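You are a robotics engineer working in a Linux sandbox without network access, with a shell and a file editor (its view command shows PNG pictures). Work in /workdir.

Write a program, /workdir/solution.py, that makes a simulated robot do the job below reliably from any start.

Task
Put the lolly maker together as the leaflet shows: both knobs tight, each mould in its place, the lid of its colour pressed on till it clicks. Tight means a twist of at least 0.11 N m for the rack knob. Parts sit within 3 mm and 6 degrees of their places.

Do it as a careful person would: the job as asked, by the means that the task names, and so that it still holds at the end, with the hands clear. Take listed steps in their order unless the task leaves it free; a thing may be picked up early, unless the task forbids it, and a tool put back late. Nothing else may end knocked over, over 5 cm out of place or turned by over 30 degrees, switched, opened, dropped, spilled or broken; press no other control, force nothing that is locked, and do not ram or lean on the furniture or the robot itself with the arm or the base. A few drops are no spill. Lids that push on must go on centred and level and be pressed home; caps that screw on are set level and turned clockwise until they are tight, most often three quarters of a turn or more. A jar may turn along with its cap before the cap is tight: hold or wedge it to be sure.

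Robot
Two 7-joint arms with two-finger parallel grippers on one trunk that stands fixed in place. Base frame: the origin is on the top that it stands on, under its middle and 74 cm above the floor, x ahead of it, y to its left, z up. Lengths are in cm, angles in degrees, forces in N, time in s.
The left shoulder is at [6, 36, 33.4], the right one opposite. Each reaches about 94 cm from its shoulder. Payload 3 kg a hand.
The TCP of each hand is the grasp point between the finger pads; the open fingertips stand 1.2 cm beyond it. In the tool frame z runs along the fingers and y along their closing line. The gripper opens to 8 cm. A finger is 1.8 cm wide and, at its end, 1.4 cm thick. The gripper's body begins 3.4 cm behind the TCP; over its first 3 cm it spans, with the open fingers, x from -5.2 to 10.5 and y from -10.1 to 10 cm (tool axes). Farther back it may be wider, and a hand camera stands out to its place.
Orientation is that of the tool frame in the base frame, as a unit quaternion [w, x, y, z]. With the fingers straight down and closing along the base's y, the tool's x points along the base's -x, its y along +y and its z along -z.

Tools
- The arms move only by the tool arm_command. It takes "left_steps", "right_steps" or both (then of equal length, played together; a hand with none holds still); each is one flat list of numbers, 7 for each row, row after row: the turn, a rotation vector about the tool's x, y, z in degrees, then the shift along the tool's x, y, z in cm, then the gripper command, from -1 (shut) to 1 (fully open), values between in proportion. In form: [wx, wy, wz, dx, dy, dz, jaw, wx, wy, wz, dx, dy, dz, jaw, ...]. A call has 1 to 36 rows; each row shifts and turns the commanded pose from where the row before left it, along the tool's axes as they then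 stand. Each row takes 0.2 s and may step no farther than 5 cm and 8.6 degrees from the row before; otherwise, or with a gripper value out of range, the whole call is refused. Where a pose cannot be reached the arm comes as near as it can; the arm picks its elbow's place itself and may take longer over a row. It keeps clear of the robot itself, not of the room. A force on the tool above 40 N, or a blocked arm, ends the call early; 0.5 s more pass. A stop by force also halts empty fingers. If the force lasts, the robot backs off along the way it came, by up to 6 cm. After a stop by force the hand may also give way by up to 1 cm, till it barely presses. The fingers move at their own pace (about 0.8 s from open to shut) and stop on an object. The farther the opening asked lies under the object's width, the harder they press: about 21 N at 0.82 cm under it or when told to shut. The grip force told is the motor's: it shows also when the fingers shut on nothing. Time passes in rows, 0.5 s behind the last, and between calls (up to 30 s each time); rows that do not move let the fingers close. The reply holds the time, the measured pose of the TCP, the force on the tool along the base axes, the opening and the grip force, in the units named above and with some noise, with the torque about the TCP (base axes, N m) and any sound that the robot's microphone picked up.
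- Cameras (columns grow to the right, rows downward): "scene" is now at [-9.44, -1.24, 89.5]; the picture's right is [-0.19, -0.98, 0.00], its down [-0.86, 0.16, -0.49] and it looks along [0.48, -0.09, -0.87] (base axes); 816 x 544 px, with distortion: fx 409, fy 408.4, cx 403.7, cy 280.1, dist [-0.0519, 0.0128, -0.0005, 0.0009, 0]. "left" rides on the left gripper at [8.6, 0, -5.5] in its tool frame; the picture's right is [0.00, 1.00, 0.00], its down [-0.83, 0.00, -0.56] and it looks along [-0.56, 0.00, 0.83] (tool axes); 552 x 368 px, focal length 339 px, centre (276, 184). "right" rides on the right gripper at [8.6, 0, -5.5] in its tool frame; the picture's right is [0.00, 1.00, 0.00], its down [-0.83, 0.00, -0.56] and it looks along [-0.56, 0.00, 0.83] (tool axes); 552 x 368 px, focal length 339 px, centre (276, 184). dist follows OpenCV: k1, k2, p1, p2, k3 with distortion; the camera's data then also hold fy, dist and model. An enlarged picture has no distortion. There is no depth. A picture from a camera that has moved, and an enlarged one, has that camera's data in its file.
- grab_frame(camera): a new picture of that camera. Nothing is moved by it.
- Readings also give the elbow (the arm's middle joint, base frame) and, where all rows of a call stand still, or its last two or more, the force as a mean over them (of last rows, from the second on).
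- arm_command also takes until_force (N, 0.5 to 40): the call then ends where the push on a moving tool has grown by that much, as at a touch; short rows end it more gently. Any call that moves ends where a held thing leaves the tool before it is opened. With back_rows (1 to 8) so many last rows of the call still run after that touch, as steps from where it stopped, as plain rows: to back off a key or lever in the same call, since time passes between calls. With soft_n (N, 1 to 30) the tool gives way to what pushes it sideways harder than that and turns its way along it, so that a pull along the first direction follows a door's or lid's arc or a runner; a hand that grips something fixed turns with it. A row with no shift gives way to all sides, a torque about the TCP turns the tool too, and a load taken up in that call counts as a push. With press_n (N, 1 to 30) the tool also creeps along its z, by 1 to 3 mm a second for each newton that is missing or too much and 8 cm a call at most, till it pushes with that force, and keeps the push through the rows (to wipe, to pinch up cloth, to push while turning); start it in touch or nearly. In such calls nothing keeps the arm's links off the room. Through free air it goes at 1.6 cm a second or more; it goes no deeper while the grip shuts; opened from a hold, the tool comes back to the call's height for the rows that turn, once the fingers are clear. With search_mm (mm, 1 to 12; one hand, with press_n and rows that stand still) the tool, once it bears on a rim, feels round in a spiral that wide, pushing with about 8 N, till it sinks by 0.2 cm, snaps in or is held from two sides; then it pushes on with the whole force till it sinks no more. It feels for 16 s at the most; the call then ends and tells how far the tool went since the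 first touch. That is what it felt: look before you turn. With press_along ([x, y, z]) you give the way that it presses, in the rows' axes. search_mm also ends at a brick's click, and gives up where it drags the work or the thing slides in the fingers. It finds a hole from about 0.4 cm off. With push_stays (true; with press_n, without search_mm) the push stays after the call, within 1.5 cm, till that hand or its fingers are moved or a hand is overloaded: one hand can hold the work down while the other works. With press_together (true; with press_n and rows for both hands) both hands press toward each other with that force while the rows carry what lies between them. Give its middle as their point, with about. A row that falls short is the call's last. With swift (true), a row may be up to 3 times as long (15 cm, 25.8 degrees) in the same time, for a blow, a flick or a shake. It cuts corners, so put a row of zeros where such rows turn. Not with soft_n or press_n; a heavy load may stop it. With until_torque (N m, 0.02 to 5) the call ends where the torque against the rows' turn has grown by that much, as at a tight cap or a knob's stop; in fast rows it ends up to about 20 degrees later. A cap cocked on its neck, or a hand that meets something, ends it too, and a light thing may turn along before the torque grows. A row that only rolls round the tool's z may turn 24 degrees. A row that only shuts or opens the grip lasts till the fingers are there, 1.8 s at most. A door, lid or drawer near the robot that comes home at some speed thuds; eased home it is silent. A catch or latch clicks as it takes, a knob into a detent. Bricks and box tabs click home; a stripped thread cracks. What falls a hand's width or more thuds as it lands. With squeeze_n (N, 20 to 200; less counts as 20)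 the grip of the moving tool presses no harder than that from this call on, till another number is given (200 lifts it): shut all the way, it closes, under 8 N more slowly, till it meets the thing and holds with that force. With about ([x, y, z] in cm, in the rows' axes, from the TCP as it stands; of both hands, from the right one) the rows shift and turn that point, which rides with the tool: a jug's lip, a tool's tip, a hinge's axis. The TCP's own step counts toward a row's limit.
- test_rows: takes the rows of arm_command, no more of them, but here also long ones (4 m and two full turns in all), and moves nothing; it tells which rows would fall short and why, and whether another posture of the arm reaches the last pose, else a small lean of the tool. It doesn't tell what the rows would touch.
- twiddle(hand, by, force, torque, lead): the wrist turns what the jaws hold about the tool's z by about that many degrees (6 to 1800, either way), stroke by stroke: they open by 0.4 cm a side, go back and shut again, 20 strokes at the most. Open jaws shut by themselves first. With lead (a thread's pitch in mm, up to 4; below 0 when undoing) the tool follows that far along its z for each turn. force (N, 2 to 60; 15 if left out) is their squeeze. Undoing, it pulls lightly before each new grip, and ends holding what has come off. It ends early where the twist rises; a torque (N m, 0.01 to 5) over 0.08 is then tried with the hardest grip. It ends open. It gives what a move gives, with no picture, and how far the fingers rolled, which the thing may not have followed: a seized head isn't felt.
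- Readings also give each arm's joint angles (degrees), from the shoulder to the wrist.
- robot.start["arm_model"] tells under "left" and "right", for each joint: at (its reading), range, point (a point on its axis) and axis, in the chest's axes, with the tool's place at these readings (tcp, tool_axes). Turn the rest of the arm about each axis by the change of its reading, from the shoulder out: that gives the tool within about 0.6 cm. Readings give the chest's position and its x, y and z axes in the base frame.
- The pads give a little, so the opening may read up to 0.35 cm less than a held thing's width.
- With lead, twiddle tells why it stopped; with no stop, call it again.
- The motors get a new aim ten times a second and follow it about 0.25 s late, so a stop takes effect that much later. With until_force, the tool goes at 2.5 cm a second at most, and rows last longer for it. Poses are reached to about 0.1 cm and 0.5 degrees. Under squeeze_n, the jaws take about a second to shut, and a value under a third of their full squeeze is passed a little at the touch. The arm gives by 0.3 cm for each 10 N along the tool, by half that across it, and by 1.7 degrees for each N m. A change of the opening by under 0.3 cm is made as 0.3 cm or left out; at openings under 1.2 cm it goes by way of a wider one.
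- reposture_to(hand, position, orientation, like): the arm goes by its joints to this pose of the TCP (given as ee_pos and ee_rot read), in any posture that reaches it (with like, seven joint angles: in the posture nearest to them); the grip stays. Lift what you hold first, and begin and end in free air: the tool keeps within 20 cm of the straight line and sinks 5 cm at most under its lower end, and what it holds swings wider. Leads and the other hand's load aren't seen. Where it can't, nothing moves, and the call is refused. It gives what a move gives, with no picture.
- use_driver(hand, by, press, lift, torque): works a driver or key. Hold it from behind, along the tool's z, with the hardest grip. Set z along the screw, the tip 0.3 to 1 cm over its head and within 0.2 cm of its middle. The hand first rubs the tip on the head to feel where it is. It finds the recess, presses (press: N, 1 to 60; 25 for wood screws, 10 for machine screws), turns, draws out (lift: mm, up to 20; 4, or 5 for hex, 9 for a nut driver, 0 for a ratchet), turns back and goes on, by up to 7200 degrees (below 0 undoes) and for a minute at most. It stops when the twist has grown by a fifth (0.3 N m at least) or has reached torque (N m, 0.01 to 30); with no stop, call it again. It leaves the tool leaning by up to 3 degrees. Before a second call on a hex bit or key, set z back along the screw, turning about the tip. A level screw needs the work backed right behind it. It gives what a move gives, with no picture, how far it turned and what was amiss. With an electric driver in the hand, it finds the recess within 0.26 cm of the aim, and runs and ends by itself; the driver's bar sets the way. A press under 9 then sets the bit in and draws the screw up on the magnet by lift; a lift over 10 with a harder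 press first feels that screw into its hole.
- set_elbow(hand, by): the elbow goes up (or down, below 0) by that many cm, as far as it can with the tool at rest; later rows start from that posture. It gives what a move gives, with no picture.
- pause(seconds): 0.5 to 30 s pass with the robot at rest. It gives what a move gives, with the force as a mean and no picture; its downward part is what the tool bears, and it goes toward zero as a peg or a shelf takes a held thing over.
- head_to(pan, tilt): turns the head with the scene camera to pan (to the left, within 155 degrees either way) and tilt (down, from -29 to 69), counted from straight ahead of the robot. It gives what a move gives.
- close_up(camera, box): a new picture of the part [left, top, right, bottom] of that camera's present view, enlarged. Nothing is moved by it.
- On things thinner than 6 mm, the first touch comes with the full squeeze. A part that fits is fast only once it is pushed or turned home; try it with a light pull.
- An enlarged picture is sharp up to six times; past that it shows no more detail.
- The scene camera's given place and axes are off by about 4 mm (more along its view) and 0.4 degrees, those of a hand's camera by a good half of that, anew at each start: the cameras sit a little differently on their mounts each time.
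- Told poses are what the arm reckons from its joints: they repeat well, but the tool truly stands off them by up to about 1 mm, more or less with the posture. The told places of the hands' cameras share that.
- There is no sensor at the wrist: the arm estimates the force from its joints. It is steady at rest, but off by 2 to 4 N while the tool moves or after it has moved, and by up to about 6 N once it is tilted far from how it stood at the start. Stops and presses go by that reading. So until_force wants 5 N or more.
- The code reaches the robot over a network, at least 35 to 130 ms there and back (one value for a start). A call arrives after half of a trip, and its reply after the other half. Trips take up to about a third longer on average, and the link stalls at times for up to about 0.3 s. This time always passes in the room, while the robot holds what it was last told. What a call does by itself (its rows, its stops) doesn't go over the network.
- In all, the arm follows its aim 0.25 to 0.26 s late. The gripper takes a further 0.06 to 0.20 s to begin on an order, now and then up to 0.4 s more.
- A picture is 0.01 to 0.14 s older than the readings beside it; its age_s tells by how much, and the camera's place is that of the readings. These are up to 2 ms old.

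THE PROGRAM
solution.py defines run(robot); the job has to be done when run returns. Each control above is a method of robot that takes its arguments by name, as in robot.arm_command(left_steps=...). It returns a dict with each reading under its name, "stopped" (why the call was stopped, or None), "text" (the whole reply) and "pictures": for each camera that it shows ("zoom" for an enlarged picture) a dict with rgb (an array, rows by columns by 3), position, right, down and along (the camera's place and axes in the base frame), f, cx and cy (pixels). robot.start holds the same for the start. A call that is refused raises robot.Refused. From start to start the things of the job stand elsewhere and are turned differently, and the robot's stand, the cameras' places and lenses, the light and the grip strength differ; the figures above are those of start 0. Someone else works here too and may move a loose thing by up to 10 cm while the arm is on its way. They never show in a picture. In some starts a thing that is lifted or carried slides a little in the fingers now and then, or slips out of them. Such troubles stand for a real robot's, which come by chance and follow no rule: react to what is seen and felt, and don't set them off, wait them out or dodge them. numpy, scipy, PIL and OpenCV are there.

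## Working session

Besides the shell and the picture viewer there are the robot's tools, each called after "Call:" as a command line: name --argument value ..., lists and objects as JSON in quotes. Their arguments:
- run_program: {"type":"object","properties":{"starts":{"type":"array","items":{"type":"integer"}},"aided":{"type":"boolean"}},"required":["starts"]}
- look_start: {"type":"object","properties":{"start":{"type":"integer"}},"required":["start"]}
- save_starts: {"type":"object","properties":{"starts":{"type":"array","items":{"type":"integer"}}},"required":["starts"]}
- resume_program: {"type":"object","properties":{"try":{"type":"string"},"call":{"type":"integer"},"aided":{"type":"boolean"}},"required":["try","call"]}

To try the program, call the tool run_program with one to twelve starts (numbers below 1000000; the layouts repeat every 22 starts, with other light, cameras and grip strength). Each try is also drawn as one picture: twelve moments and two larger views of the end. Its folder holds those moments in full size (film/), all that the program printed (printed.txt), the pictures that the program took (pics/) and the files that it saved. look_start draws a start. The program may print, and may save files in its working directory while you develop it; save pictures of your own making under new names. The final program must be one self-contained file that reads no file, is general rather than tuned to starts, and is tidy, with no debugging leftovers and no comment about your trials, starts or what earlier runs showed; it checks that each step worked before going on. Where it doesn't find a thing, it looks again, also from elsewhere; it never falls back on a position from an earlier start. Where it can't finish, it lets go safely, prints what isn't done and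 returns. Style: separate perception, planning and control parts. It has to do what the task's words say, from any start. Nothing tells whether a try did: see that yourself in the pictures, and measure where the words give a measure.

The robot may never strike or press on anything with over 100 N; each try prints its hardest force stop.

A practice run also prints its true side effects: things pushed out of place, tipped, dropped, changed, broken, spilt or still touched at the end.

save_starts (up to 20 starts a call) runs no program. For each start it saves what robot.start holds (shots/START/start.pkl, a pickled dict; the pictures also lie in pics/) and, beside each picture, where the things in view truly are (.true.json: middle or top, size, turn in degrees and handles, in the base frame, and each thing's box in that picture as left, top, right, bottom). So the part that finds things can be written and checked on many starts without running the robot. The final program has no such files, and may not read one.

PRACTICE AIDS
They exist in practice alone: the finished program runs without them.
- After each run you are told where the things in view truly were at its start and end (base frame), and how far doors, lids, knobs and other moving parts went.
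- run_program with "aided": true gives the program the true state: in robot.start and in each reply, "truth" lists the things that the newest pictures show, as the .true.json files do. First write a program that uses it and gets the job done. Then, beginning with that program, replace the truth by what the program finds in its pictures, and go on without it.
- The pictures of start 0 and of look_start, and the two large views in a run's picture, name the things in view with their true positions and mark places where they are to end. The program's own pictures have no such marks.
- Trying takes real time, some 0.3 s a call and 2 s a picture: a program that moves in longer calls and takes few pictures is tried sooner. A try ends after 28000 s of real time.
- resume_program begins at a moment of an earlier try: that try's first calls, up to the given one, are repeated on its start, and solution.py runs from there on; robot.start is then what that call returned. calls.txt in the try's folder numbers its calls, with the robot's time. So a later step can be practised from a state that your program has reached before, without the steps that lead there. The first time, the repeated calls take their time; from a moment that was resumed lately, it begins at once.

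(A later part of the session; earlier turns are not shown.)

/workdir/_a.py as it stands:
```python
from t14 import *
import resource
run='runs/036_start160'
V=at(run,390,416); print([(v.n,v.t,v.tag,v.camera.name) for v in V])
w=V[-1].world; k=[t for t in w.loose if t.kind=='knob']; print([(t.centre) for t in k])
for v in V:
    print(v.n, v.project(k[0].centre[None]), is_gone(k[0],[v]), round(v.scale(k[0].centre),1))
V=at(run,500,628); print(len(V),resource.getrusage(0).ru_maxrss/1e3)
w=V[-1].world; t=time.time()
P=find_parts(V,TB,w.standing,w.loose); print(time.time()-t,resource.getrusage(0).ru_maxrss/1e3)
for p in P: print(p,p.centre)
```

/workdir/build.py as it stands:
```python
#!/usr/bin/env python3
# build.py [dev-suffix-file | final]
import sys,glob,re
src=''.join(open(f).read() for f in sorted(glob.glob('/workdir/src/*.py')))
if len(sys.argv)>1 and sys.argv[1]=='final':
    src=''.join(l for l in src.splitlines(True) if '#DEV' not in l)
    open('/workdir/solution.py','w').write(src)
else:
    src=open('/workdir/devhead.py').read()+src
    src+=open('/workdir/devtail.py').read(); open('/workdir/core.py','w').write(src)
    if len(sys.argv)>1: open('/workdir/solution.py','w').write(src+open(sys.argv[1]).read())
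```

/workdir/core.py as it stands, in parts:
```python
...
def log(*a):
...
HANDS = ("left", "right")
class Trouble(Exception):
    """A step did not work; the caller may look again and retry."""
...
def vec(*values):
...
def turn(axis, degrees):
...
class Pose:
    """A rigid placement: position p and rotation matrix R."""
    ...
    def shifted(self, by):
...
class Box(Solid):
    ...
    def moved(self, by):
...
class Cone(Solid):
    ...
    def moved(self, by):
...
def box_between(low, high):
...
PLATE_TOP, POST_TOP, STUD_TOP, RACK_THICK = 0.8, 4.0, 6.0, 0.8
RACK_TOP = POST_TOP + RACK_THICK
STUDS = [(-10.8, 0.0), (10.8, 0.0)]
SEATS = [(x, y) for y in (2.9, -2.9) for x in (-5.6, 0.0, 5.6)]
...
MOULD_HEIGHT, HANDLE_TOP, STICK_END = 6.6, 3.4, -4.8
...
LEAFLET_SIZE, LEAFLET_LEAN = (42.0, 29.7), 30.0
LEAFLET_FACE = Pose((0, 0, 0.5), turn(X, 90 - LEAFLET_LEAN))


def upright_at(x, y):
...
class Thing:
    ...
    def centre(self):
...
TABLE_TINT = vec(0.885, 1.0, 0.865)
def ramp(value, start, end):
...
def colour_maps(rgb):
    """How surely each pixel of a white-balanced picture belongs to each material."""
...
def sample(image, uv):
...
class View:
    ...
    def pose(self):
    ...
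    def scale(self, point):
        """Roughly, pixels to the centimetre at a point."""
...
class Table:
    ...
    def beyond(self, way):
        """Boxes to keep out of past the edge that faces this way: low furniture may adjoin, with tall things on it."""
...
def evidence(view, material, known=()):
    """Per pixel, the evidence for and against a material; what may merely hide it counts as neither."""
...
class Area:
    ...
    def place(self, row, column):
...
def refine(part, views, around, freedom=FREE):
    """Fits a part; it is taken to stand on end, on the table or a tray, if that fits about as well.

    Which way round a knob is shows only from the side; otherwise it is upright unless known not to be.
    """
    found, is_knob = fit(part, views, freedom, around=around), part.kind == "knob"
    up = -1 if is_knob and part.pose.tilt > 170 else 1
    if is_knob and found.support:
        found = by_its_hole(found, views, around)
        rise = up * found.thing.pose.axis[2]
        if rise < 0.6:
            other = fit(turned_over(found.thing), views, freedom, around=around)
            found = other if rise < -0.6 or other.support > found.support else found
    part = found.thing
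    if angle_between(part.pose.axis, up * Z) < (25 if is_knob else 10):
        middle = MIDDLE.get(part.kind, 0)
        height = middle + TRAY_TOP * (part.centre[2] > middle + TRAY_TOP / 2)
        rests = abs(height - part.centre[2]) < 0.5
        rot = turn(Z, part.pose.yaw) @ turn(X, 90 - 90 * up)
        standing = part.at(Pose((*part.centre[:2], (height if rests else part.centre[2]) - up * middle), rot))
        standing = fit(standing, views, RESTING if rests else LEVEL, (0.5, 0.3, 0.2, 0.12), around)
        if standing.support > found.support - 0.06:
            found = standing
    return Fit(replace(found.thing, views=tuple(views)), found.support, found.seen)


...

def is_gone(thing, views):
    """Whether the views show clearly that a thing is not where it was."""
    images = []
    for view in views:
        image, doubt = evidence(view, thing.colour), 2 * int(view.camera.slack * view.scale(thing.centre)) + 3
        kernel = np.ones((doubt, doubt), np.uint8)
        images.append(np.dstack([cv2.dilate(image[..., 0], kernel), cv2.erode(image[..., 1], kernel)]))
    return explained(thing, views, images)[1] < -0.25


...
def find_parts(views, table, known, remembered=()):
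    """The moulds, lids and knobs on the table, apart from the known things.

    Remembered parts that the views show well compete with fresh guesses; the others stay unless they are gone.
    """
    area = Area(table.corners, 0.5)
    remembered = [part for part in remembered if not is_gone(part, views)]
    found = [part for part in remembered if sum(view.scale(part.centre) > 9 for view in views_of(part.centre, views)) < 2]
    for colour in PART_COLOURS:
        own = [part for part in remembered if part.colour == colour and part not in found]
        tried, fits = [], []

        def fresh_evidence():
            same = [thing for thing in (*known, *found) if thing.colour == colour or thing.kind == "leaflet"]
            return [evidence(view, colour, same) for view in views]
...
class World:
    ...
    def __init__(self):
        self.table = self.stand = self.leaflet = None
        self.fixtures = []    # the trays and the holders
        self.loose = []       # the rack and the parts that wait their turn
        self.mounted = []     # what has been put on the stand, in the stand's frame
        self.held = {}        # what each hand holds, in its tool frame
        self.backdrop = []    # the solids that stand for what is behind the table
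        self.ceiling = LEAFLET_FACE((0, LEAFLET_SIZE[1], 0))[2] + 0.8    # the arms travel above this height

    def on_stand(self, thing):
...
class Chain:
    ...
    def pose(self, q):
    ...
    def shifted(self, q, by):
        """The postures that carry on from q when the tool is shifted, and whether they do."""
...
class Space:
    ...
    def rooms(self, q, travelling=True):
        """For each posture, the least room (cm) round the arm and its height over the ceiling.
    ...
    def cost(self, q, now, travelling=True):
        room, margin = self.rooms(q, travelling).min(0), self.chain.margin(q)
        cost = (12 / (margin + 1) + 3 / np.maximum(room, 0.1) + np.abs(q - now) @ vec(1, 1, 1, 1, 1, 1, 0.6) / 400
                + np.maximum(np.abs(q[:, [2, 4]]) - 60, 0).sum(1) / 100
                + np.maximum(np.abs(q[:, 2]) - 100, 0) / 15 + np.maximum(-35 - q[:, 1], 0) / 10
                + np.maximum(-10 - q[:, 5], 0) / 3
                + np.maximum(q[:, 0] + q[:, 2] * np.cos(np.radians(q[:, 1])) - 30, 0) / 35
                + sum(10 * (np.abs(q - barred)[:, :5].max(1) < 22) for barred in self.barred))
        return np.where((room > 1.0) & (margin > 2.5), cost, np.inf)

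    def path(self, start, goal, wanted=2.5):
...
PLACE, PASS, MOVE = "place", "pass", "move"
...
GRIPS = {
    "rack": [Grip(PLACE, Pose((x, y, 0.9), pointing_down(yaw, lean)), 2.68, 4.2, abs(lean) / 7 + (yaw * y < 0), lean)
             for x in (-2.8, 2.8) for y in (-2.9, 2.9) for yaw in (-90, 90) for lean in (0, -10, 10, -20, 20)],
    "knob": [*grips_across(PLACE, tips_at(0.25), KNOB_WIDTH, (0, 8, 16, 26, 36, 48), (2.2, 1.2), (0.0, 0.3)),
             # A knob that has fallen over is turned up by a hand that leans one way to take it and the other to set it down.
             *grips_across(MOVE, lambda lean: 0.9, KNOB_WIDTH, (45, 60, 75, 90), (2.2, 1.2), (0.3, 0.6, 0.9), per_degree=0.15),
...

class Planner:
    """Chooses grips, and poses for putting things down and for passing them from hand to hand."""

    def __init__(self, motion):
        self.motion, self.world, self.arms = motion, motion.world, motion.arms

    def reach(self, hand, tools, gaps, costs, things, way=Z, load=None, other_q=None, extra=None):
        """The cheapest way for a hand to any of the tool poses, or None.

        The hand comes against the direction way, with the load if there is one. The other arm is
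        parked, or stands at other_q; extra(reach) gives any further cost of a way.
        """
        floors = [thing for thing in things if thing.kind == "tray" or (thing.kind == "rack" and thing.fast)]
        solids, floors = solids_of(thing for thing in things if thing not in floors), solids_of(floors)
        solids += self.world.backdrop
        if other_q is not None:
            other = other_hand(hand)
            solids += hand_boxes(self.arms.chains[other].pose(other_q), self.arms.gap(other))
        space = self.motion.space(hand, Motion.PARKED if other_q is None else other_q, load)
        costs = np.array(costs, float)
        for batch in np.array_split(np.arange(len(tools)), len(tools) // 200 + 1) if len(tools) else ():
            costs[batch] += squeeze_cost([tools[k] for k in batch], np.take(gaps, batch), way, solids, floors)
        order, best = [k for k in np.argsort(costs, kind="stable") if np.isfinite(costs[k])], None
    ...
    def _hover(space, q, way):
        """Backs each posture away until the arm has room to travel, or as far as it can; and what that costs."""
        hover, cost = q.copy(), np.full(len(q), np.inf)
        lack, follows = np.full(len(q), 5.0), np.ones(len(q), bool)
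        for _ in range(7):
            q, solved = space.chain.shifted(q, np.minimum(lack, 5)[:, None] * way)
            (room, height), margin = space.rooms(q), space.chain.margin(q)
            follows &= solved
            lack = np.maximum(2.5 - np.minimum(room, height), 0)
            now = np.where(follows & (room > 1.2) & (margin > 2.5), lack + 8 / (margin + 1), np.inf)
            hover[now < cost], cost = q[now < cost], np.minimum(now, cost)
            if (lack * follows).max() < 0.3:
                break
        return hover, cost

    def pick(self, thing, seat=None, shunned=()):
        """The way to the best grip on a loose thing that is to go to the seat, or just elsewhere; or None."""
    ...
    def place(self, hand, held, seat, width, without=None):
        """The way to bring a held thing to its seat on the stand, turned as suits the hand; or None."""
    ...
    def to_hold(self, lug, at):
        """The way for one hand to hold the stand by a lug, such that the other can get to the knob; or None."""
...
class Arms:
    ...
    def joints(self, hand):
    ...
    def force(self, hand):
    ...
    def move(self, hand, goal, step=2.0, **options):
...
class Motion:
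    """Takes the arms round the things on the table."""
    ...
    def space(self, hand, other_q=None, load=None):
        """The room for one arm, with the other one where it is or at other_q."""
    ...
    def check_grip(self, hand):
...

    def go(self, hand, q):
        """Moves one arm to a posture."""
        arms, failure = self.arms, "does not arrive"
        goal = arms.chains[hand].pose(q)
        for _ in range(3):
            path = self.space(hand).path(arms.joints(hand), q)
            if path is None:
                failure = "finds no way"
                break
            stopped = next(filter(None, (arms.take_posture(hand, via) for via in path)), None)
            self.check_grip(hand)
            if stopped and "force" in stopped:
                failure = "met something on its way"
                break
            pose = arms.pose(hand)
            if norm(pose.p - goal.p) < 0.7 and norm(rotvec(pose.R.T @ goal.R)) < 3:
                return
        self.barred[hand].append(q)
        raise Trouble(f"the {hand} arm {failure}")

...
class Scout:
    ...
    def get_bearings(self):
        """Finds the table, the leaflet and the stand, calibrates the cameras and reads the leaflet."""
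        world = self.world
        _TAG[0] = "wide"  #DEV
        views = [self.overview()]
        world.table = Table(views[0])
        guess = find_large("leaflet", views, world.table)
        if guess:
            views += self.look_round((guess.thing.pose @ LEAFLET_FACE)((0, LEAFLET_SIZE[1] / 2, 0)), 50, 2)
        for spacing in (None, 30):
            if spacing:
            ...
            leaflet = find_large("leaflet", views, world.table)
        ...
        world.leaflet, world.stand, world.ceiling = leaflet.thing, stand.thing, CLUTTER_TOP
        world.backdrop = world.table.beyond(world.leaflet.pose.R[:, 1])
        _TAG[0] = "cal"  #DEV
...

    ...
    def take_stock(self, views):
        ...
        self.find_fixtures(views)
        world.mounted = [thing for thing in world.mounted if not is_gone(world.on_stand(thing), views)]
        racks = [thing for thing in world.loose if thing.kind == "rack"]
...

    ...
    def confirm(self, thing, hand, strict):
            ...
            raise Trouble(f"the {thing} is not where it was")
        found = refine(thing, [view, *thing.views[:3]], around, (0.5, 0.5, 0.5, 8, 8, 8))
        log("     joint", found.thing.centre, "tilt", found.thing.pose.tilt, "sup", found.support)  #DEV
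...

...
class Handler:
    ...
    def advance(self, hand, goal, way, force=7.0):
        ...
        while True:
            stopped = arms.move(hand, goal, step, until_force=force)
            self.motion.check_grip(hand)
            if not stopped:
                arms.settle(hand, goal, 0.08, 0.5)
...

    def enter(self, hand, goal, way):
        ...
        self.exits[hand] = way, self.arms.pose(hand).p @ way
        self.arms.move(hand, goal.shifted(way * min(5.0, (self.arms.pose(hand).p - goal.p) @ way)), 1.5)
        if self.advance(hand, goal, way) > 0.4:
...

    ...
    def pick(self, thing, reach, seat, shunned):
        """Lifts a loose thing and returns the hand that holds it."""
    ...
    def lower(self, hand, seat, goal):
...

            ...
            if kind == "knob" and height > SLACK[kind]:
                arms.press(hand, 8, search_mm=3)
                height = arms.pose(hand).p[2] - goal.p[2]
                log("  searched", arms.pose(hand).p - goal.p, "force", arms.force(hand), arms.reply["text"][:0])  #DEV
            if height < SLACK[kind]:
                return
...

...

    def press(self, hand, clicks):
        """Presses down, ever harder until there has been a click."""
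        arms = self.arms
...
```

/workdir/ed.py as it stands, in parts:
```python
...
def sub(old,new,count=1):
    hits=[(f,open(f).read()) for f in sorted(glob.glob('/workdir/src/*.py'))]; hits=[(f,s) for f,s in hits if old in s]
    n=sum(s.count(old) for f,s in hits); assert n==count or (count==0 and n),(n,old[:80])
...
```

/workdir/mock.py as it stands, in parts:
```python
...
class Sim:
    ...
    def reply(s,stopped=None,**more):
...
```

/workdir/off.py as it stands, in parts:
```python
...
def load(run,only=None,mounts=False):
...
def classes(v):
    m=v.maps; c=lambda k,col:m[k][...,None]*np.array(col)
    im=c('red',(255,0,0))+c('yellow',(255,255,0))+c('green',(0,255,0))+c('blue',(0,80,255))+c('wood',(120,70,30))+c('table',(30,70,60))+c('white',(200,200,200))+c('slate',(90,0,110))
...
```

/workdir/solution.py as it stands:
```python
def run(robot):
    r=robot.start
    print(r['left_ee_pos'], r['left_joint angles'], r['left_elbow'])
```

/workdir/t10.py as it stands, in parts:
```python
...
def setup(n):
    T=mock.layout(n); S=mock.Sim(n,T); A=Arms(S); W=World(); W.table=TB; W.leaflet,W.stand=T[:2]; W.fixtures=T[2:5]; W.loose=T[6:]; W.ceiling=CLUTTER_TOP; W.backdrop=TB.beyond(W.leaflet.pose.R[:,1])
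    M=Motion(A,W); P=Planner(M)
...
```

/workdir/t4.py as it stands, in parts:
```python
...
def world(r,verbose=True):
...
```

```bash
cd /workdir; ls -la --time-style=full-iso runs/036_start*/log.txt runs/036_start160/k/000.pkl runs/036_start160/k/098.pkl runs/036_start187/k/000.pkl; cat src/10_views.py
```

```text
-rw-r--r-- 1 agent agent  16977 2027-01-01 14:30:27.084144541 +0000 runs/036_start151/log.txt
-rw-r--r-- 1 agent agent  18914 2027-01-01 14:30:32.444144767 +0000 runs/036_start154/log.txt
-rw-r--r-- 1 agent agent  43159 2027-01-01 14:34:26.776154651 +0000 runs/036_start157/log.txt
-rw-r--r-- 1 agent agent 738266 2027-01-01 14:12:36.029024904 +0000 runs/036_start160/k/000.pkl
-rw-r--r-- 1 agent agent 326524 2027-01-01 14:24:22.393403085 +0000 runs/036_start160/k/098.pkl
-rw-r--r-- 1 agent agent  19561 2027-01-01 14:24:24.632129253 +0000 runs/036_start160/log.txt
-rw-r--r-- 1 agent agent  47808 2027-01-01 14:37:15.608161772 +0000 runs/036_start168/log.txt
-rw-r--r-- 1 agent agent 670289 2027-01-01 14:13:03.224100513 +0000 runs/036_start187/k/000.pkl
-rw-r--r-- 1 agent agent  27847 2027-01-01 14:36:49.020160650 +0000 runs/036_start187/log.txt


# ======================================================================
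# Perception: pictures and outlines
# ======================================================================

CAMERA_IN_TOOL = Pose(CAMERA_AT, turn(Y, -CAMERA_PITCH) @ turn(Z, 90))
TABLE_TINT = vec(0.885, 1.0, 0.865)


def ramp(value, start, end):
    return np.clip((value - start) / (end - start), 0, 1)


def to_hsv(rgb):
    hue, sat, val = cv2.split(cv2.cvtColor(rgb, cv2.COLOR_RGB2HSV))
    return np.where(hue > 300, hue - 360, hue), sat, val


def table_tint(rgb, tint):
    """The commonest colour near the given tint of the table's green, or None if little of it shows."""
    pixels = cv2.resize(rgb, None, fx=0.25, fy=0.25, interpolation=cv2.INTER_AREA).reshape(-1, 3) + 1.0
    tints = (pixels / pixels[:, 1:2])[(pixels[:, 1] > 45) & (pixels[:, 0] + pixels[:, 2] < 1.89 * pixels[:, 1])
                                      & (pixels[:, 0] < 1.04 * pixels[:, 1])]
    for radius in (0.25, 0.16, 0.12, 0.12):
        near = norm(tints - tint) < radius
        if near.sum() < 0.08 * len(pixels):
            return None
        tint = np.median(tints[near], 0)
    return tint


def colour_maps(rgb):
    """How surely each pixel of a white-balanced picture belongs to each material."""
    smooth = cv2.GaussianBlur(rgb, (0, 0), 0.8)
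    hue, sat, val = to_hsv(smooth)
    lit = ramp(val, 0.025, 0.06)

    def band(low, high, soft):
        return ramp(hue, low - soft, low + soft) * ramp(hue, high + soft, high - soft) * lit

    yellow = band(30, 62, 2) * ramp(hue + 14 * sat, 42.5, 46.5) * ramp(sat, 0.3, 0.45)
    table = band(62, 185, 12) * ramp(sat, 0.04, 0.08) * ramp(sat, 0.34, 0.24)
    level = np.median(val[table > 0.7]) if (table > 0.7).mean() > 0.03 else np.median(val)
    maps = {"red": band(-25, 14, 3) * ramp(sat, 0.3, 0.5),
            "yellow": yellow,
            "green": band(105, 175, 8) * ramp(sat, 0.24, 0.4),
            "blue": band(195, 245, 6) * ramp(sat, 0.24, 0.4),
            "wood": band(17, 42, 3) * ramp(sat, 0.2, 0.34) * (1 - yellow),
            "table": table,
            "bright": np.log(val + 0.03) / 0.45,
            "any": np.log(smooth + 0.03) / 0.45}
    grey = ramp(sat, 0.26, 0.18) * (1 - table)
    maps.update(grey=grey, white=grey * ramp(val / level, 1.0, 1.2), slate=grey * ramp(val / level, 1.3, 1.1),
                paper=1 - table)
    return {name: value.astype(np.float32) for name, value in maps.items()}


def sample(image, uv):
    uv = uv.astype(np.float32)
    return cv2.remap(image, uv[..., 0], uv[..., 1], cv2.INTER_LINEAR, borderMode=cv2.BORDER_REPLICATE)


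def told_pose(picture):
    axes = np.transpose([picture["right"], picture["down"], picture["along"]])
    return Pose(picture["position"], Rotation.from_matrix(axes).as_matrix())


@dataclass
class Camera:
    """What has been learnt about one camera in this run."""
    name: str
    slack: float
    mount: Pose = field(default_factory=Pose)
    tint: np.ndarray = field(default_factory=TABLE_TINT.copy)


class View:
    """One picture, with its camera's place and its colour maps."""

    def __init__(self, picture, camera):
        self.camera, self.told = camera, told_pose(picture)
        self.f, self.middle = picture["f"], vec(picture["cx"], picture["cy"])
        rgb = picture["rgb"]
        if picture.get("dist") is not None:
            lens = np.array([[self.f, 0, picture["cx"]], [0, picture["fy"], picture["cy"]], [0, 0, 1]])
            plain = np.array([[self.f, 0, picture["cx"]], [0, self.f, picture["cy"]], [0, 0, 1]])
            rgb = cv2.undistort(rgb, lens, np.array(picture["dist"]), None, plain)
        tint = table_tint(rgb, camera.tint) if self.f < 700 else None
        if tint is not None:
            camera.tint = tint
        self.rgb = (rgb * (TABLE_TINT / camera.tint / 255)).astype(np.float32)
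        self.maps = colour_maps(self.rgb)
        self.open = np.ones(rgb.shape[:2], np.uint8)

    @property
    def pose(self):
        return self.told @ self.camera.mount

    def project(self, points):
        q = self.pose.local(points)
        return self.middle + self.f * q[..., :2] / np.maximum(q[..., 2:], 0.5) - 0.5

    def scale(self, point):
        """Roughly, pixels to the centimetre at a point."""
        sight = self.pose.local(point)
        return self.f / max(sight[2], 0.7 * norm(sight))

    def shows(self, uv):
        height, width = self.open.shape
        u, v = np.rint(uv[..., 0]).astype(int), np.rint(uv[..., 1]).astype(int)
        inside = (u > 1) & (u < width - 2) & (v > 1) & (v < height - 2)
        return inside & (self.open[v.clip(0, height - 1), u.clip(0, width - 1)] > 0)

    def paint(self, image, corners, value):
        hull = cv2.convexHull(np.rint(self.project(corners).clip(-4000, 4000) * 8).astype(np.int32))
        cv2.fillConvexPoly(image, hull, value, shift=3)

    def mask_robot(self, boxes, centres, radii):
        """Leaves out the boxes that cover the grippers and the balls that cover the arms."""
        for box in boxes:
            corners = Box(box.pose, box.half + max(0.18, 4 / self.scale(box.pose.p))).corners()
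            if self.pose.local(corners)[:, 2].min() > 1:
                self.paint(self.open, corners, 0)
        for centre, radius in zip(centres, radii):
            sight = centre - self.pose.p
            if sight @ self.pose.axis > 1.5 * radius:
                self.paint(self.open, axis_pose(centre, sight)(circle(radius, 0, 12)), 0)

    def on_level(self, uv, z):
        """Where the rays through these pixels reach the height z."""
        rays = np.column_stack([(uv + 0.5 - self.middle) / self.f, np.ones(len(uv))]) @ self.pose.R.T
        return self.pose.p + rays * (z - self.pose.p[2]) / np.minimum(rays[:, 2:], -0.05)

    def silhouette(self, solids):
        image = np.zeros(self.open.shape, np.uint8)
        for solid in solids:
            self.paint(image, solid.corners(), 1)
        return image


def hidden_by(solids, points, eye, ahead=0.25):
    """For which points the line to the eye, from that far ahead of them on, meets the boxes round the solids."""
    hidden = np.zeros(len(points), bool)
    middle = points.mean(0)
    spread, sight = norm(points - middle).max(), unit(eye - middle)
    for solid in solids:
        if norm(np.cross(solid.pose.p - middle, sight)) > solid.reach + spread:
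            continue
        if isinstance(solid, Cone):
            z0, r0, z1, r1 = solid.ends
            radius = 0.93 * max(r0, r1)
            solid = Box(solid.pose @ Pose((0, 0, (z0 + z1) / 2)), (radius, radius, (z1 - z0) / 2))
        start = solid.pose.local(points)
        way = unit(solid.pose.local(eye) - start) + 1e-9
        a, b = (-solid.half - start) / way, (solid.half - start) / way
        hidden |= np.maximum(np.minimum(a, b).max(1), ahead) < np.maximum(a, b).min(1)
    return hidden


class Hull:
    """The convex outline of some corners as an eye sees it."""

    def __init__(self, eye, corners):
        rays = unit(corners - eye)
        flat = rays @ axis_pose(eye, rays.mean(0)).R
        order = cv2.convexHull((flat[:, :2] / np.maximum(flat[:, 2:], 0.02)).astype(np.float32), returnPoints=False)[:, 0]
        ring = np.append(order, order[0])
        self.eye, self.corners = eye, corners[ring]
        self.normals = unit(np.cross(rays[ring[1:]], rays[ring[:-1]]))
        self.along = np.append(0, np.cumsum(norm(np.diff(self.corners, axis=0))))

    def points(self, spacing):
        at = np.arange(spacing / 2, max(self.along[-1], spacing), spacing)
        edge = (np.searchsorted(self.along, at) - 1).clip(0, len(self.normals) - 1)
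        return np.stack([np.interp(at, self.along, c) for c in self.corners.T], 1), self.normals[edge]

    def holds(self, points):
        return ((points - self.eye) @ self.normals.T < 0).all(1)


def plate_corners():
    radius = 1.8
    return np.vstack([circle(radius, PLATE_TOP, 32, (x * (12.5 - radius), y * (5.8 - radius)))
                      for x in (-1, 1) for y in (-1, 1)])


FIGURES = {kind: [solid.corners() for solid in solids] for kind, solids in SOLIDS.items()}
FIGURES.update(stand=[plate_corners()], leaflet=FIGURES["leaflet"][:2], knob=[np.vstack(FIGURES["knob"])],
               tray=[Box(Pose((0, 0, TRAY_TOP)), (*(TRAY_HALF - TRAY_RIM), 0)).corners()])
MATERIAL = {"stand": "bright", "tray": "grey", "leaflet": "paper", "holders": "wood"}
OPENINGS = {"rack": [(circle(BORE, 0.12, 32, at), circle(BORE, RACK_THICK - 0.12, 32, at)) for at in SEATS]}


def outline(thing, view):
    """Points on the thing's silhouette, and the outward directions there in the picture."""
    eye, pixel = view.pose, 1 / view.scale(thing.centre)
    hulls = [Hull(eye.p, thing.pose(corners)) for corners in FIGURES[thing.kind]]
    spacing = max(2.5 * pixel, 0.12, hulls[0].along[-1] / 200)
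    found = []
    for hull in hulls:
        points, normals = hull.points(spacing)
        keep = ~np.any([other.holds(points + 1.5 * pixel * normals) for other in hulls], 0)
        found.append((points[keep], normals[keep]))
    for rims in OPENINGS.get(thing.kind, ()):
        for rim, facing in itertools.permutations([Hull(eye.p, thing.pose(corners)) for corners in rims]):
            points, normals = rim.points(spacing)
            keep = facing.holds(points)
            found.append((points[keep], -normals[keep]))
    points, normals = map(np.vstack, zip(*found))
    return points, unit(normals @ eye.R[:, :2])


def borders(thing, view):
    """The edges to look for: the map that falls at each, its points, and the ways in which it falls.

    A knob's outline says little about its tilt, and its top may shine grey, so from near by the
    rims of its dark hole and of its top count too.
    """
    def rim(radius, z, count):
        hull = Hull(view.pose.p, thing.pose(circle(radius, z, 32)))
        points, normals = hull.points(hull.along[-1] / count)
        return points, -unit(normals @ view.pose.R[:, :2])

    yield MATERIAL.get(thing.kind, thing.colour), *outline(thing, view)
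    facing = unit(view.pose.p - thing.centre) @ thing.pose.axis
    if thing.kind == "knob" and view.scale(thing.centre) > 18 and abs(facing) > 0.2:
        yield "bright", *rim(KNOB_HOLE, KNOB_HEIGHT if facing > 0 else KNOB_COUNTERSINK, 32)
        yield "any", *rim(KNOB_WIDTH / 2 - 0.02, KNOB_HEIGHT if facing > 0 else KNOB_CHAMFER, 64)


def find_edges(view, material, uv, normals, reach):
    """How far along each normal the material really ends (pixels), and whether it does."""
    step = max(0.75, reach / 12)
    count = int(reach / step) + 4
    offsets = (np.arange(-count, count) + 0.5) * step
    profile = sample(view.maps[material], uv[:, None] + offsets[:, None] * normals[:, None])
    total = np.insert(np.cumsum(profile, 1), 0, 0, axis=1)
    fall = (2 * total[:, 3:-3] - total[:, :-6] - total[:, 6:]) / 3
    fall = np.minimum(norm(fall) if material == "any" else fall, 1.5)
    places = np.arange(3 - count, count - 2) * step
    best = (fall * (1 - 0.45 * np.abs(places) / reach)).argmax(1)
    near = places[best][:, None] + np.arange(-3, 4) * 0.7
    change = norm(np.diff(sample(view.rgb, uv[:, None] + near[..., None] * normals[:, None]), axis=1)) ** 3 + 1e-12
    return (change * (near[:, 1:] - 0.35)).sum(1) / change.sum(1), fall[np.arange(len(uv)), best] > 0.35


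@dataclass
class Fit:
    thing: Thing
    support: float
    seen: float

    @property
    def good(self):
        return self.support > 0.6 and self.seen > 0.2

    @property
    def sureness(self):
        return self.support * min(self.seen / 0.15, 1)


FREE, LEVEL, RESTING = (3, 3, 3, 40, 40, 40), (3, 3, 1, 0.01, 0.01, 40), (3, 3, 0.02, 0.01, 0.01, 40)
UPRIGHT_ON_STAND = (0.06, 0.06, 1, 1, 1, 1)


def fit(thing, views, freedom=FREE, reaches=(0.8, 0.5, 0.3, 0.2, 0.12), around=(), attached=(), learn=None,
        axes=np.eye(3)):
    """Moves a model until its outline lies on the edges in the views.

    freedom is the doubt about its start (cm along, degrees about the axes). The things around
    may hide it; attached things, given in its frame, move with it. Each view may be off by its
    camera's slack; with learn, that camera's place on its mount is solved for as well.
    """
    first = thing
    askew = [learn.slack if learn else 1.0] * 3
    doubt = np.concatenate([freedom[:3], np.radians(freedom[3:]), askew, np.radians(askew),
                            np.repeat([0.03 if learn else view.camera.slack for view in views], 2)])
    frame = block_diag(axes, axes, np.eye(len(doubt) - 6))
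    prior, state, support, seen = frame @ np.diag(doubt ** -2.0) @ frame.T, np.zeros(len(doubt)), 0.0, 0.0
    around = [(other.colour, other.solids) for other in around]
    for reach in reaches:
        rows, misses, scales, counts = [], [], [], np.zeros(2)
        pieces = [thing, *(other.at(thing.pose @ other.pose) for other in attached)]
        edges = [(k, view, piece, *edge) for k, view in enumerate(views) for piece in pieces for edge in borders(piece, view)]
        for k, view, piece, material, points, normals in edges:
            scale, eye = view.scale(thing.centre), view.pose
            uv = view.project(points) + state[12 + 2 * k:14 + 2 * k] * scale
            visible = view.shows(uv)
            for colour, solids in around + [(other.colour, other.solids) for other in pieces if other is not piece]:
                visible &= ~hidden_by(solids, points, eye.p, -15 if colour == material else 0.25)
            counts += visible.sum(), len(points)
            if not visible.any():
                continue
            offset, found = find_edges(view, material, uv[visible], normals[visible], max(2.5, reach * scale))
            points, normals = points[visible][found], normals[visible][found]
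            q = eye.local(points)
            slope = view.f / q[:, 2:] * np.column_stack([normals, -(normals * q[:, :2]).sum(1) / q[:, 2]])
            row = np.zeros((len(q), len(state)))
            row[:, :3] = slope @ eye.R.T
            row[:, 3:6] = np.cross(points - thing.centre, row[:, :3])
            if view.camera is learn:
                row[:, 6:12] = -np.hstack([slope, np.cross(q, slope)])
            row[:, 12 + 2 * k:14 + 2 * k] = normals * scale
            rows.append(row)
            misses.append(offset[found])
            scales.append(np.full(len(q), scale))
        if sum(map(len, rows)) < 8:
            return Fit(first, 0.0, counts[0] / max(counts[1], 1))
        rows, misses, scales = np.vstack(rows), np.concatenate(misses), np.concatenate(scales)
        step = np.zeros(len(state))
        for width in (0.6, 0.3, 0.2):
            tolerance = np.maximum(0.8, width * reach * scales)
            weight = 1 / (1 + ((misses - rows @ step) / tolerance) ** 2) ** 2 / (2 * tolerance) ** 2
            step = np.linalg.solve(rows.T @ (weight[:, None] * rows) + prior, rows.T @ (weight * misses) - prior @ state)
        state += step
        spin = turn(step[3:6], np.degrees(1))
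        thing = thing.at(Pose(thing.centre + step[:3] + spin @ (thing.pose.p - thing.centre), spin @ thing.pose.R))
        if learn:
            learn.mount = learn.mount @ Pose(step[6:9], turn(step[9:12], np.degrees(1)))
        support = (np.abs(misses - rows @ step) < np.maximum(1.3, 0.085 * scales)).sum() / counts[0]
        seen = counts[0] / counts[1]
    return Fit(thing, support, seen)
```

```bash
cd /workdir; cp -r src src_ctx12; cat ed.py; cat > _e.py <<'E'
from ed import *
import re,glob
# compact maps
sub('''    maps.update(grey=grey, white=grey * ramp(val / level, 1.0, 1.2), slate=grey * ramp(val / level, 1.3, 1.1),
                paper=1 - table)
    return {name: value.astype(np.float32) for name, value in maps.items()}
''','''    return {**maps, "grey": grey, "white": grey * ramp(val / level, 1.0, 1.2), "paper": 1 - table, "rgb": rgb}
''')
sub('''    """One picture, with its camera's place and its colour maps."""

''','''    """One picture, with its camera's place and its colour maps."""

    GRAIN = np.float32(1 / 4000)    # the maps are kept as whole numbers of this, to save memory

''')
sub('''        self.rgb = (rgb * (TABLE_TINT / camera.tint / 255)).astype(np.float32)
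        self.maps = colour_maps(self.rgb)
''','''        maps = colour_maps((rgb * (TABLE_TINT / camera.tint / 255)).astype(np.float32))
        self._maps = {name: np.rint(value / self.GRAIN).astype(np.int16) for name, value in maps.items()}
''')
sub('''    def project(self, points):
''','''    def map(self, name):
        return self._maps[name] * self.GRAIN

    def read(self, name, uv):
        return sample(self._maps[name], uv) * self.GRAIN

    def project(self, points):
''')
for f in glob.glob('src/*.py'):
    s=open(f).read()
    s=re.sub(r'sample\(view\.maps\[([^\]]+)\], ',r'view.read(\1, ',s); s=s.replace('sample(view.rgb, ','view.read("rgb", ')
    s=re.sub(r'view\.maps\[([^\]]+)\]',r'view.map(\1)',s)
    open(f,'w').write(s)
sub('views=tuple(views)), found.support','views=tuple(views[:3])), found.support')
sub('[view, *thing.views[:3]]','[view, *thing.views]')
# gone
sub('''def is_gone(thing, views):
    """Whether the views show clearly that a thing is not where it was."""
    images = []
    for view in views:
        image, doubt = evidence(view, thing.colour), 2 * int(view.camera.slack * view.scale(thing.centre)) + 3
        kernel = np.ones((doubt, doubt), np.uint8)
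''','''def is_gone(thing, views, around=()):
    """Whether the views show clearly that a thing is not where it was; of the things around, the leaflet may hide it."""
    images = []
    for view in views:
        image = evidence(view, thing.colour, [other for other in around if other.kind == "leaflet"])
        kernel = np.ones((2 * int(view.camera.slack * view.scale(thing.centre)) + 3,) * 2, np.uint8)
''')
sub('if not is_gone(part, views)]','if not is_gone(part, views, known)]')
sub('if not is_gone(world.on_stand(thing), views)]','if not is_gone(world.on_stand(thing), views, world.standing)]')
# leaflet guard
sub('''LEAFLET_FACE = Pose((0, 0, 0.5), turn(X, 90 - LEAFLET_LEAN))
''','''LEAFLET_FACE = Pose((0, 0, 0.5), turn(X, 90 - LEAFLET_LEAN))
LEAFLET_GUARD = box_between((-22.5, 22, -1.9), (22.5, 31.2, 1.5)).moved(LEAFLET_FACE)    # extra room round its top
''')
sub('world.backdrop = world.table.beyond(world.leaflet.pose.R[:, 1])','world.keep_out = [*world.table.beyond(world.leaflet.pose.R[:, 1]), LEAFLET_GUARD.moved(world.leaflet.pose)]')
sub('self.backdrop = []    # the solids that stand for what is behind the table','self.keep_out = []    # further solids that the arms have to stay out of')
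for f in glob.glob('src/*.py'):
    s=open(f).read(); open(f,'w').write(s.replace('world.backdrop','world.keep_out'))
sub('''            follows &= solved
''','''            follows &= solved & (space.rooms(q, travelling=False)[0] > 1.0)
''')
sub('lack + 8 / (margin + 1), np.inf)','lack + 8 / (margin + 1) + space.shunning(q), np.inf)')
sub('''                + np.maximum(q[:, 0] + q[:, 2] * np.cos(np.radians(q[:, 1])) - 30, 0) / 35
                + sum(10 * (np.abs(q - barred)[:, :5].max(1) < 22) for barred in self.barred))
        return np.where((room > 1.0) & (margin > 2.5), cost, np.inf)
''','''                + np.maximum(q[:, 0] + q[:, 2] * np.cos(np.radians(q[:, 1])) - 30, 0) / 35 + self.shunning(q))
        return np.where((room > 1.0) & (margin > 2.5), cost, np.inf)

    def shunning(self, q):
        """What it costs that postures are like those which the arm has failed to get to."""
        return sum(10 * (np.abs(q - barred)[:, :5].max(1) < 22) for barred in self.barred)
''')
# blocked
sub('''    def go(self, hand, q):
''','''    def move(self, hand, goal, step, **options):
        """Goes straight to a tool pose and returns why it stopped early; a blocked arm is not tried that way again."""
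        stopped = self.arms.move(hand, goal, step, **options)
        self.check_grip(hand)
        if stopped and "blocked" in stopped:
            self.barred[hand].append(self.arms.joints(hand))
            raise Trouble(f"the {hand} arm is blocked")
        return stopped

    def go(self, hand, q):
''')
sub('if stopped and "force" in stopped:','if stopped and ("force" in stopped or "blocked" in stopped):')
sub('''            stopped = arms.move(hand, goal, step, until_force=force)
            self.motion.check_grip(hand)
''','''            stopped = self.motion.move(hand, goal, step, until_force=force)
''')
sub('self.arms.move(hand, goal.shifted(way * min(5.0','self.motion.move(hand, goal.shifted(way * min(5.0')
# press first
sub('''                arms.press(hand, 8, search_mm=3)
                height = arms.pose(hand).p[2] - goal.p[2]
                log("  searched", arms.pose(hand).p - goal.p, "force", arms.force(hand), arms.reply["text"][:0])  #DEV
''','''                height -= self.coax(hand)
''')
sub('''    def press(self, hand, clicks):
''','''    def coax(self, hand):
        """Presses on a knob that bears on its stud's tip, and only if that fails feels round; returns how far it sank."""
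        start = self.arms.pose(hand).p
        for options in ({}, {"search_mm": 3}):
            self.arms.press(hand, 8, **options)
            sunk = (start - self.arms.pose(hand).p)[2]
            log("  coaxed", options, self.arms.pose(hand).p - start, "force", self.arms.force(hand))  #DEV
            if sunk > 0.3:
                break
        return sunk

    def press(self, hand, clicks):
''')
E
python _e.py; ./build.py; sed -i 's/v\.rgb/v.map("rgb")/g; s/view\.rgb/view.map("rgb")/g; s/m=v\.maps;/m={k:v.map(k) for k in v._maps}; m["slate"]=m["grey"]*0;/' off.py; sed -i 's/W.backdrop=TB.beyond(W.leaflet.pose.R\[:,1\])/W.keep_out=[*TB.beyond(W.leaflet.pose.R[:,1]),LEAFLET_GUARD.moved(W.leaflet.pose)]/' t10.py; grep -n "backdrop" *.py | cut -c1-100; python _a.py; sed -n 24,60p t10.py; cat m1.py; grep -n "leaflet\|blocked" mock.py | cut -c1-200
```

```text
import glob
def sub(old,new,count=1):
    hits=[(f,open(f).read()) for f in sorted(glob.glob('/workdir/src/*.py'))]; hits=[(f,s) for f,s in hits if old in s]
    n=sum(s.count(old) for f,s in hits); assert n==count or (count==0 and n),(n,old[:80])
    for f,s in hits: open(f,'w').write(s.replace(old,new))
def span(start,end,new):
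    hits=[(f,open(f).read()) for f in sorted(glob.glob('/workdir/src/*.py'))]; hits=[(f,s) for f,s in hits if start in s]
    assert len(hits)==1 and hits[0][1].count(start)==1,(len(hits),start); f,s=hits[0]; a=s.index(start); b=s.index(end,a+1) if end else len(s)
    open(f,'w').write(s[:a]+new+s[b:])
_e.py:58:sub('world.backdrop = world.table.beyond(world.leaflet.pose.R[:, 1])','world.keep_out = [*w
_e.py:59:sub('self.backdrop = []    # the solids that stand for what is behind the table','self.keep
_e.py:61:    s=open(f).read(); open(f,'w').write(s.replace('world.backdrop','world.keep_out'))
sol_d8.py:964:        self.backdrop = []    # the solids that stand for what is behind the table
sol_d8.py:1374:        solids += self.world.backdrop
sol_d8.py:1478:        solids = solids_of(thing for thing in things if thing.kind != "tray") + MAST 
sol_d8.py:1670:        return Space(chains[hand], solids_of(things) + world.backdrop, world.ceiling,
sol_d8.py:1822:        world.backdrop = world.table.beyond(world.leaflet.pose.R[:, 1])
t19.py:4:    c=squeeze_cost(tools,[g.gap for g in G],Z,solids_of(x for x in th if x.kind!='tray')+W.
t22.py:6:c=squeeze_cost(tools,[g.gap for g in G],Z,solids_of(x for x in th if x.kind!='tray')+W.back
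t23.py:10:c=np.concatenate([squeeze_cost(tools[k:k+200],[g.gap for g in G[k:k+200]],Z,solids_of(x fo
[(56, 396.1, 'survey', 'left'), (57, 401.7, 'survey', 'left'), (58, 404.8, 'survey', 'scene'), (59, 404.8, 'survey', 'scene'), (60, 412.5, 'survey', 'left'), (61, 416.2, 'survey', 'left')]
[array([47.23, 43.81,  0.74])]
56 [[-773.71 -471.72]] False 11.2
57 [[1151.9  -170.83]] False 10.7
58 [[179.22 285.27]] True 4.5
59 [[167.37 315.84]] True 5.9
60 [[245.36 407.  ]] False 6.2
61 [[-46.04 295.96]] False 8.1
24 356.044
16.032269716262817 434.956
red mould [ 38.96 -31.08   3.3 ]
yellow mould [ 36.78 -25.35   4.11]
yellow lid [81.89  9.71  2.38]
red mould [ 30.21 -22.72   4.1 ]
red lid [66.08 27.83  5.52]
red lid [73.96 19.37  3.16]
yellow lid [76.64 27.83  5.5 ]
yellow mould [ 48.6  -16.49   3.3 ]
green mould [ 18.76 -39.8    3.3 ]
green mould [52.51 -9.32  3.3 ]
green lid [65.5  41.64  2.32]
green lid [71.34 33.06  5.29]
knob [47.22 43.77  0.54]
import sys,os,core,mock,time,traceback
from core import *
exec(open(sys.argv[1]).read(),core.__dict__)
for n in map(int,sys.argv[2:]):
    S=mock.Sim(n%22,mock.layout(n%22),n,float(os.environ.get('SLIP',0))); d=f'/workdir/mk/{n}'; os.system(f'rm -rf {d}; mkdir -p {d}'); os.chdir(d); core._N[0]=0; t0=time.time()
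    S.moves=int(os.environ.get('MOVES',0))
    try: core.run(S)
    except Exception: print(traceback.format_exc()[-900:])
    print(n,'sim',round(S.t),'real',round(time.time()-t0),'clicked',len(S.clicked),'knobs',list(S.spin.values()),flush=True); os.system('grep "SIM " log.txt | cut -c1-150 | head'); os.chdir('/workdir')
48:        for so,t in [(so,t) for t in s.things for so in t.solids[:2 if t.kind=='leaflet' else 9]]+hands:
60:                if t.kind=='leaflet':
```

```bash
cd /workdir; cat > t32.py <<'E'
from t10 import *
import json
old=sys.argv[1]=='old'
if old:
    s=open('core.py').read(); a=s.index('class Planner'); b=s.index('# ====',a)
    exec(s[a:b].replace(' & (space.rooms(q, travelling=False)[0] > 1.0)',''),core.__dict__)
out={}
for n in range(22):
    T,A,W,M,P=setup(n); P=core.Planner(M)
    if old: W.keep_out=W.keep_out[:2]
    for k,t in enumerate(W.loose):
        r=P.pick(t); out[f'{n} pick {k} {t} {t.centre.round()}']=r.cost if r else 99
    W.mounted=[Thing('rack','blue',Pose((0,0,POST_TOP)),fast=True)]
    for st in STUDS:
        r=P.to_hold(vec(-st[0],0,POST_TOP+.55),vec(*st,RACK_TOP+1.85)); out[f'{n} hold {st}']=r.cost if r else 99
    for kind,z,seats in(('knob',RACK_TOP,STUDS),('lid',PLATE_TOP+MOULD_HEIGHT,SEATS[:3:2])):
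        g=[g for g in GRIPS[kind] if g.use==PLACE and not g.lean][0]
        for st in seats:
            for h in HANDS:
                r=P.place(h,Thing(kind,'blue',g.holds),Pose((*st,z)),g.width); out[f'{n} place {kind} {st} {h}']=r.cost if r else 99
    json.dump(out,open(f'/tmp/t32_{sys.argv[1]}.json','w'))
E
export OMP_NUM_THREADS=1; (timeout 560 python t32.py old & timeout 560 python t32.py new; wait); python - <<'E'
import json
a,b=(json.load(open(f'/tmp/t32_{k}.json')) for k in('old','new')); print(len(a),len(b))
for k in a:
    if k in b and abs(a[k]-b[k])>1: print(k,round(a[k],1),round(b[k],1))
E
```

```text
360 384
3 pick 4 red mould [ 22. -36.   4.] 9.4 12.5
```

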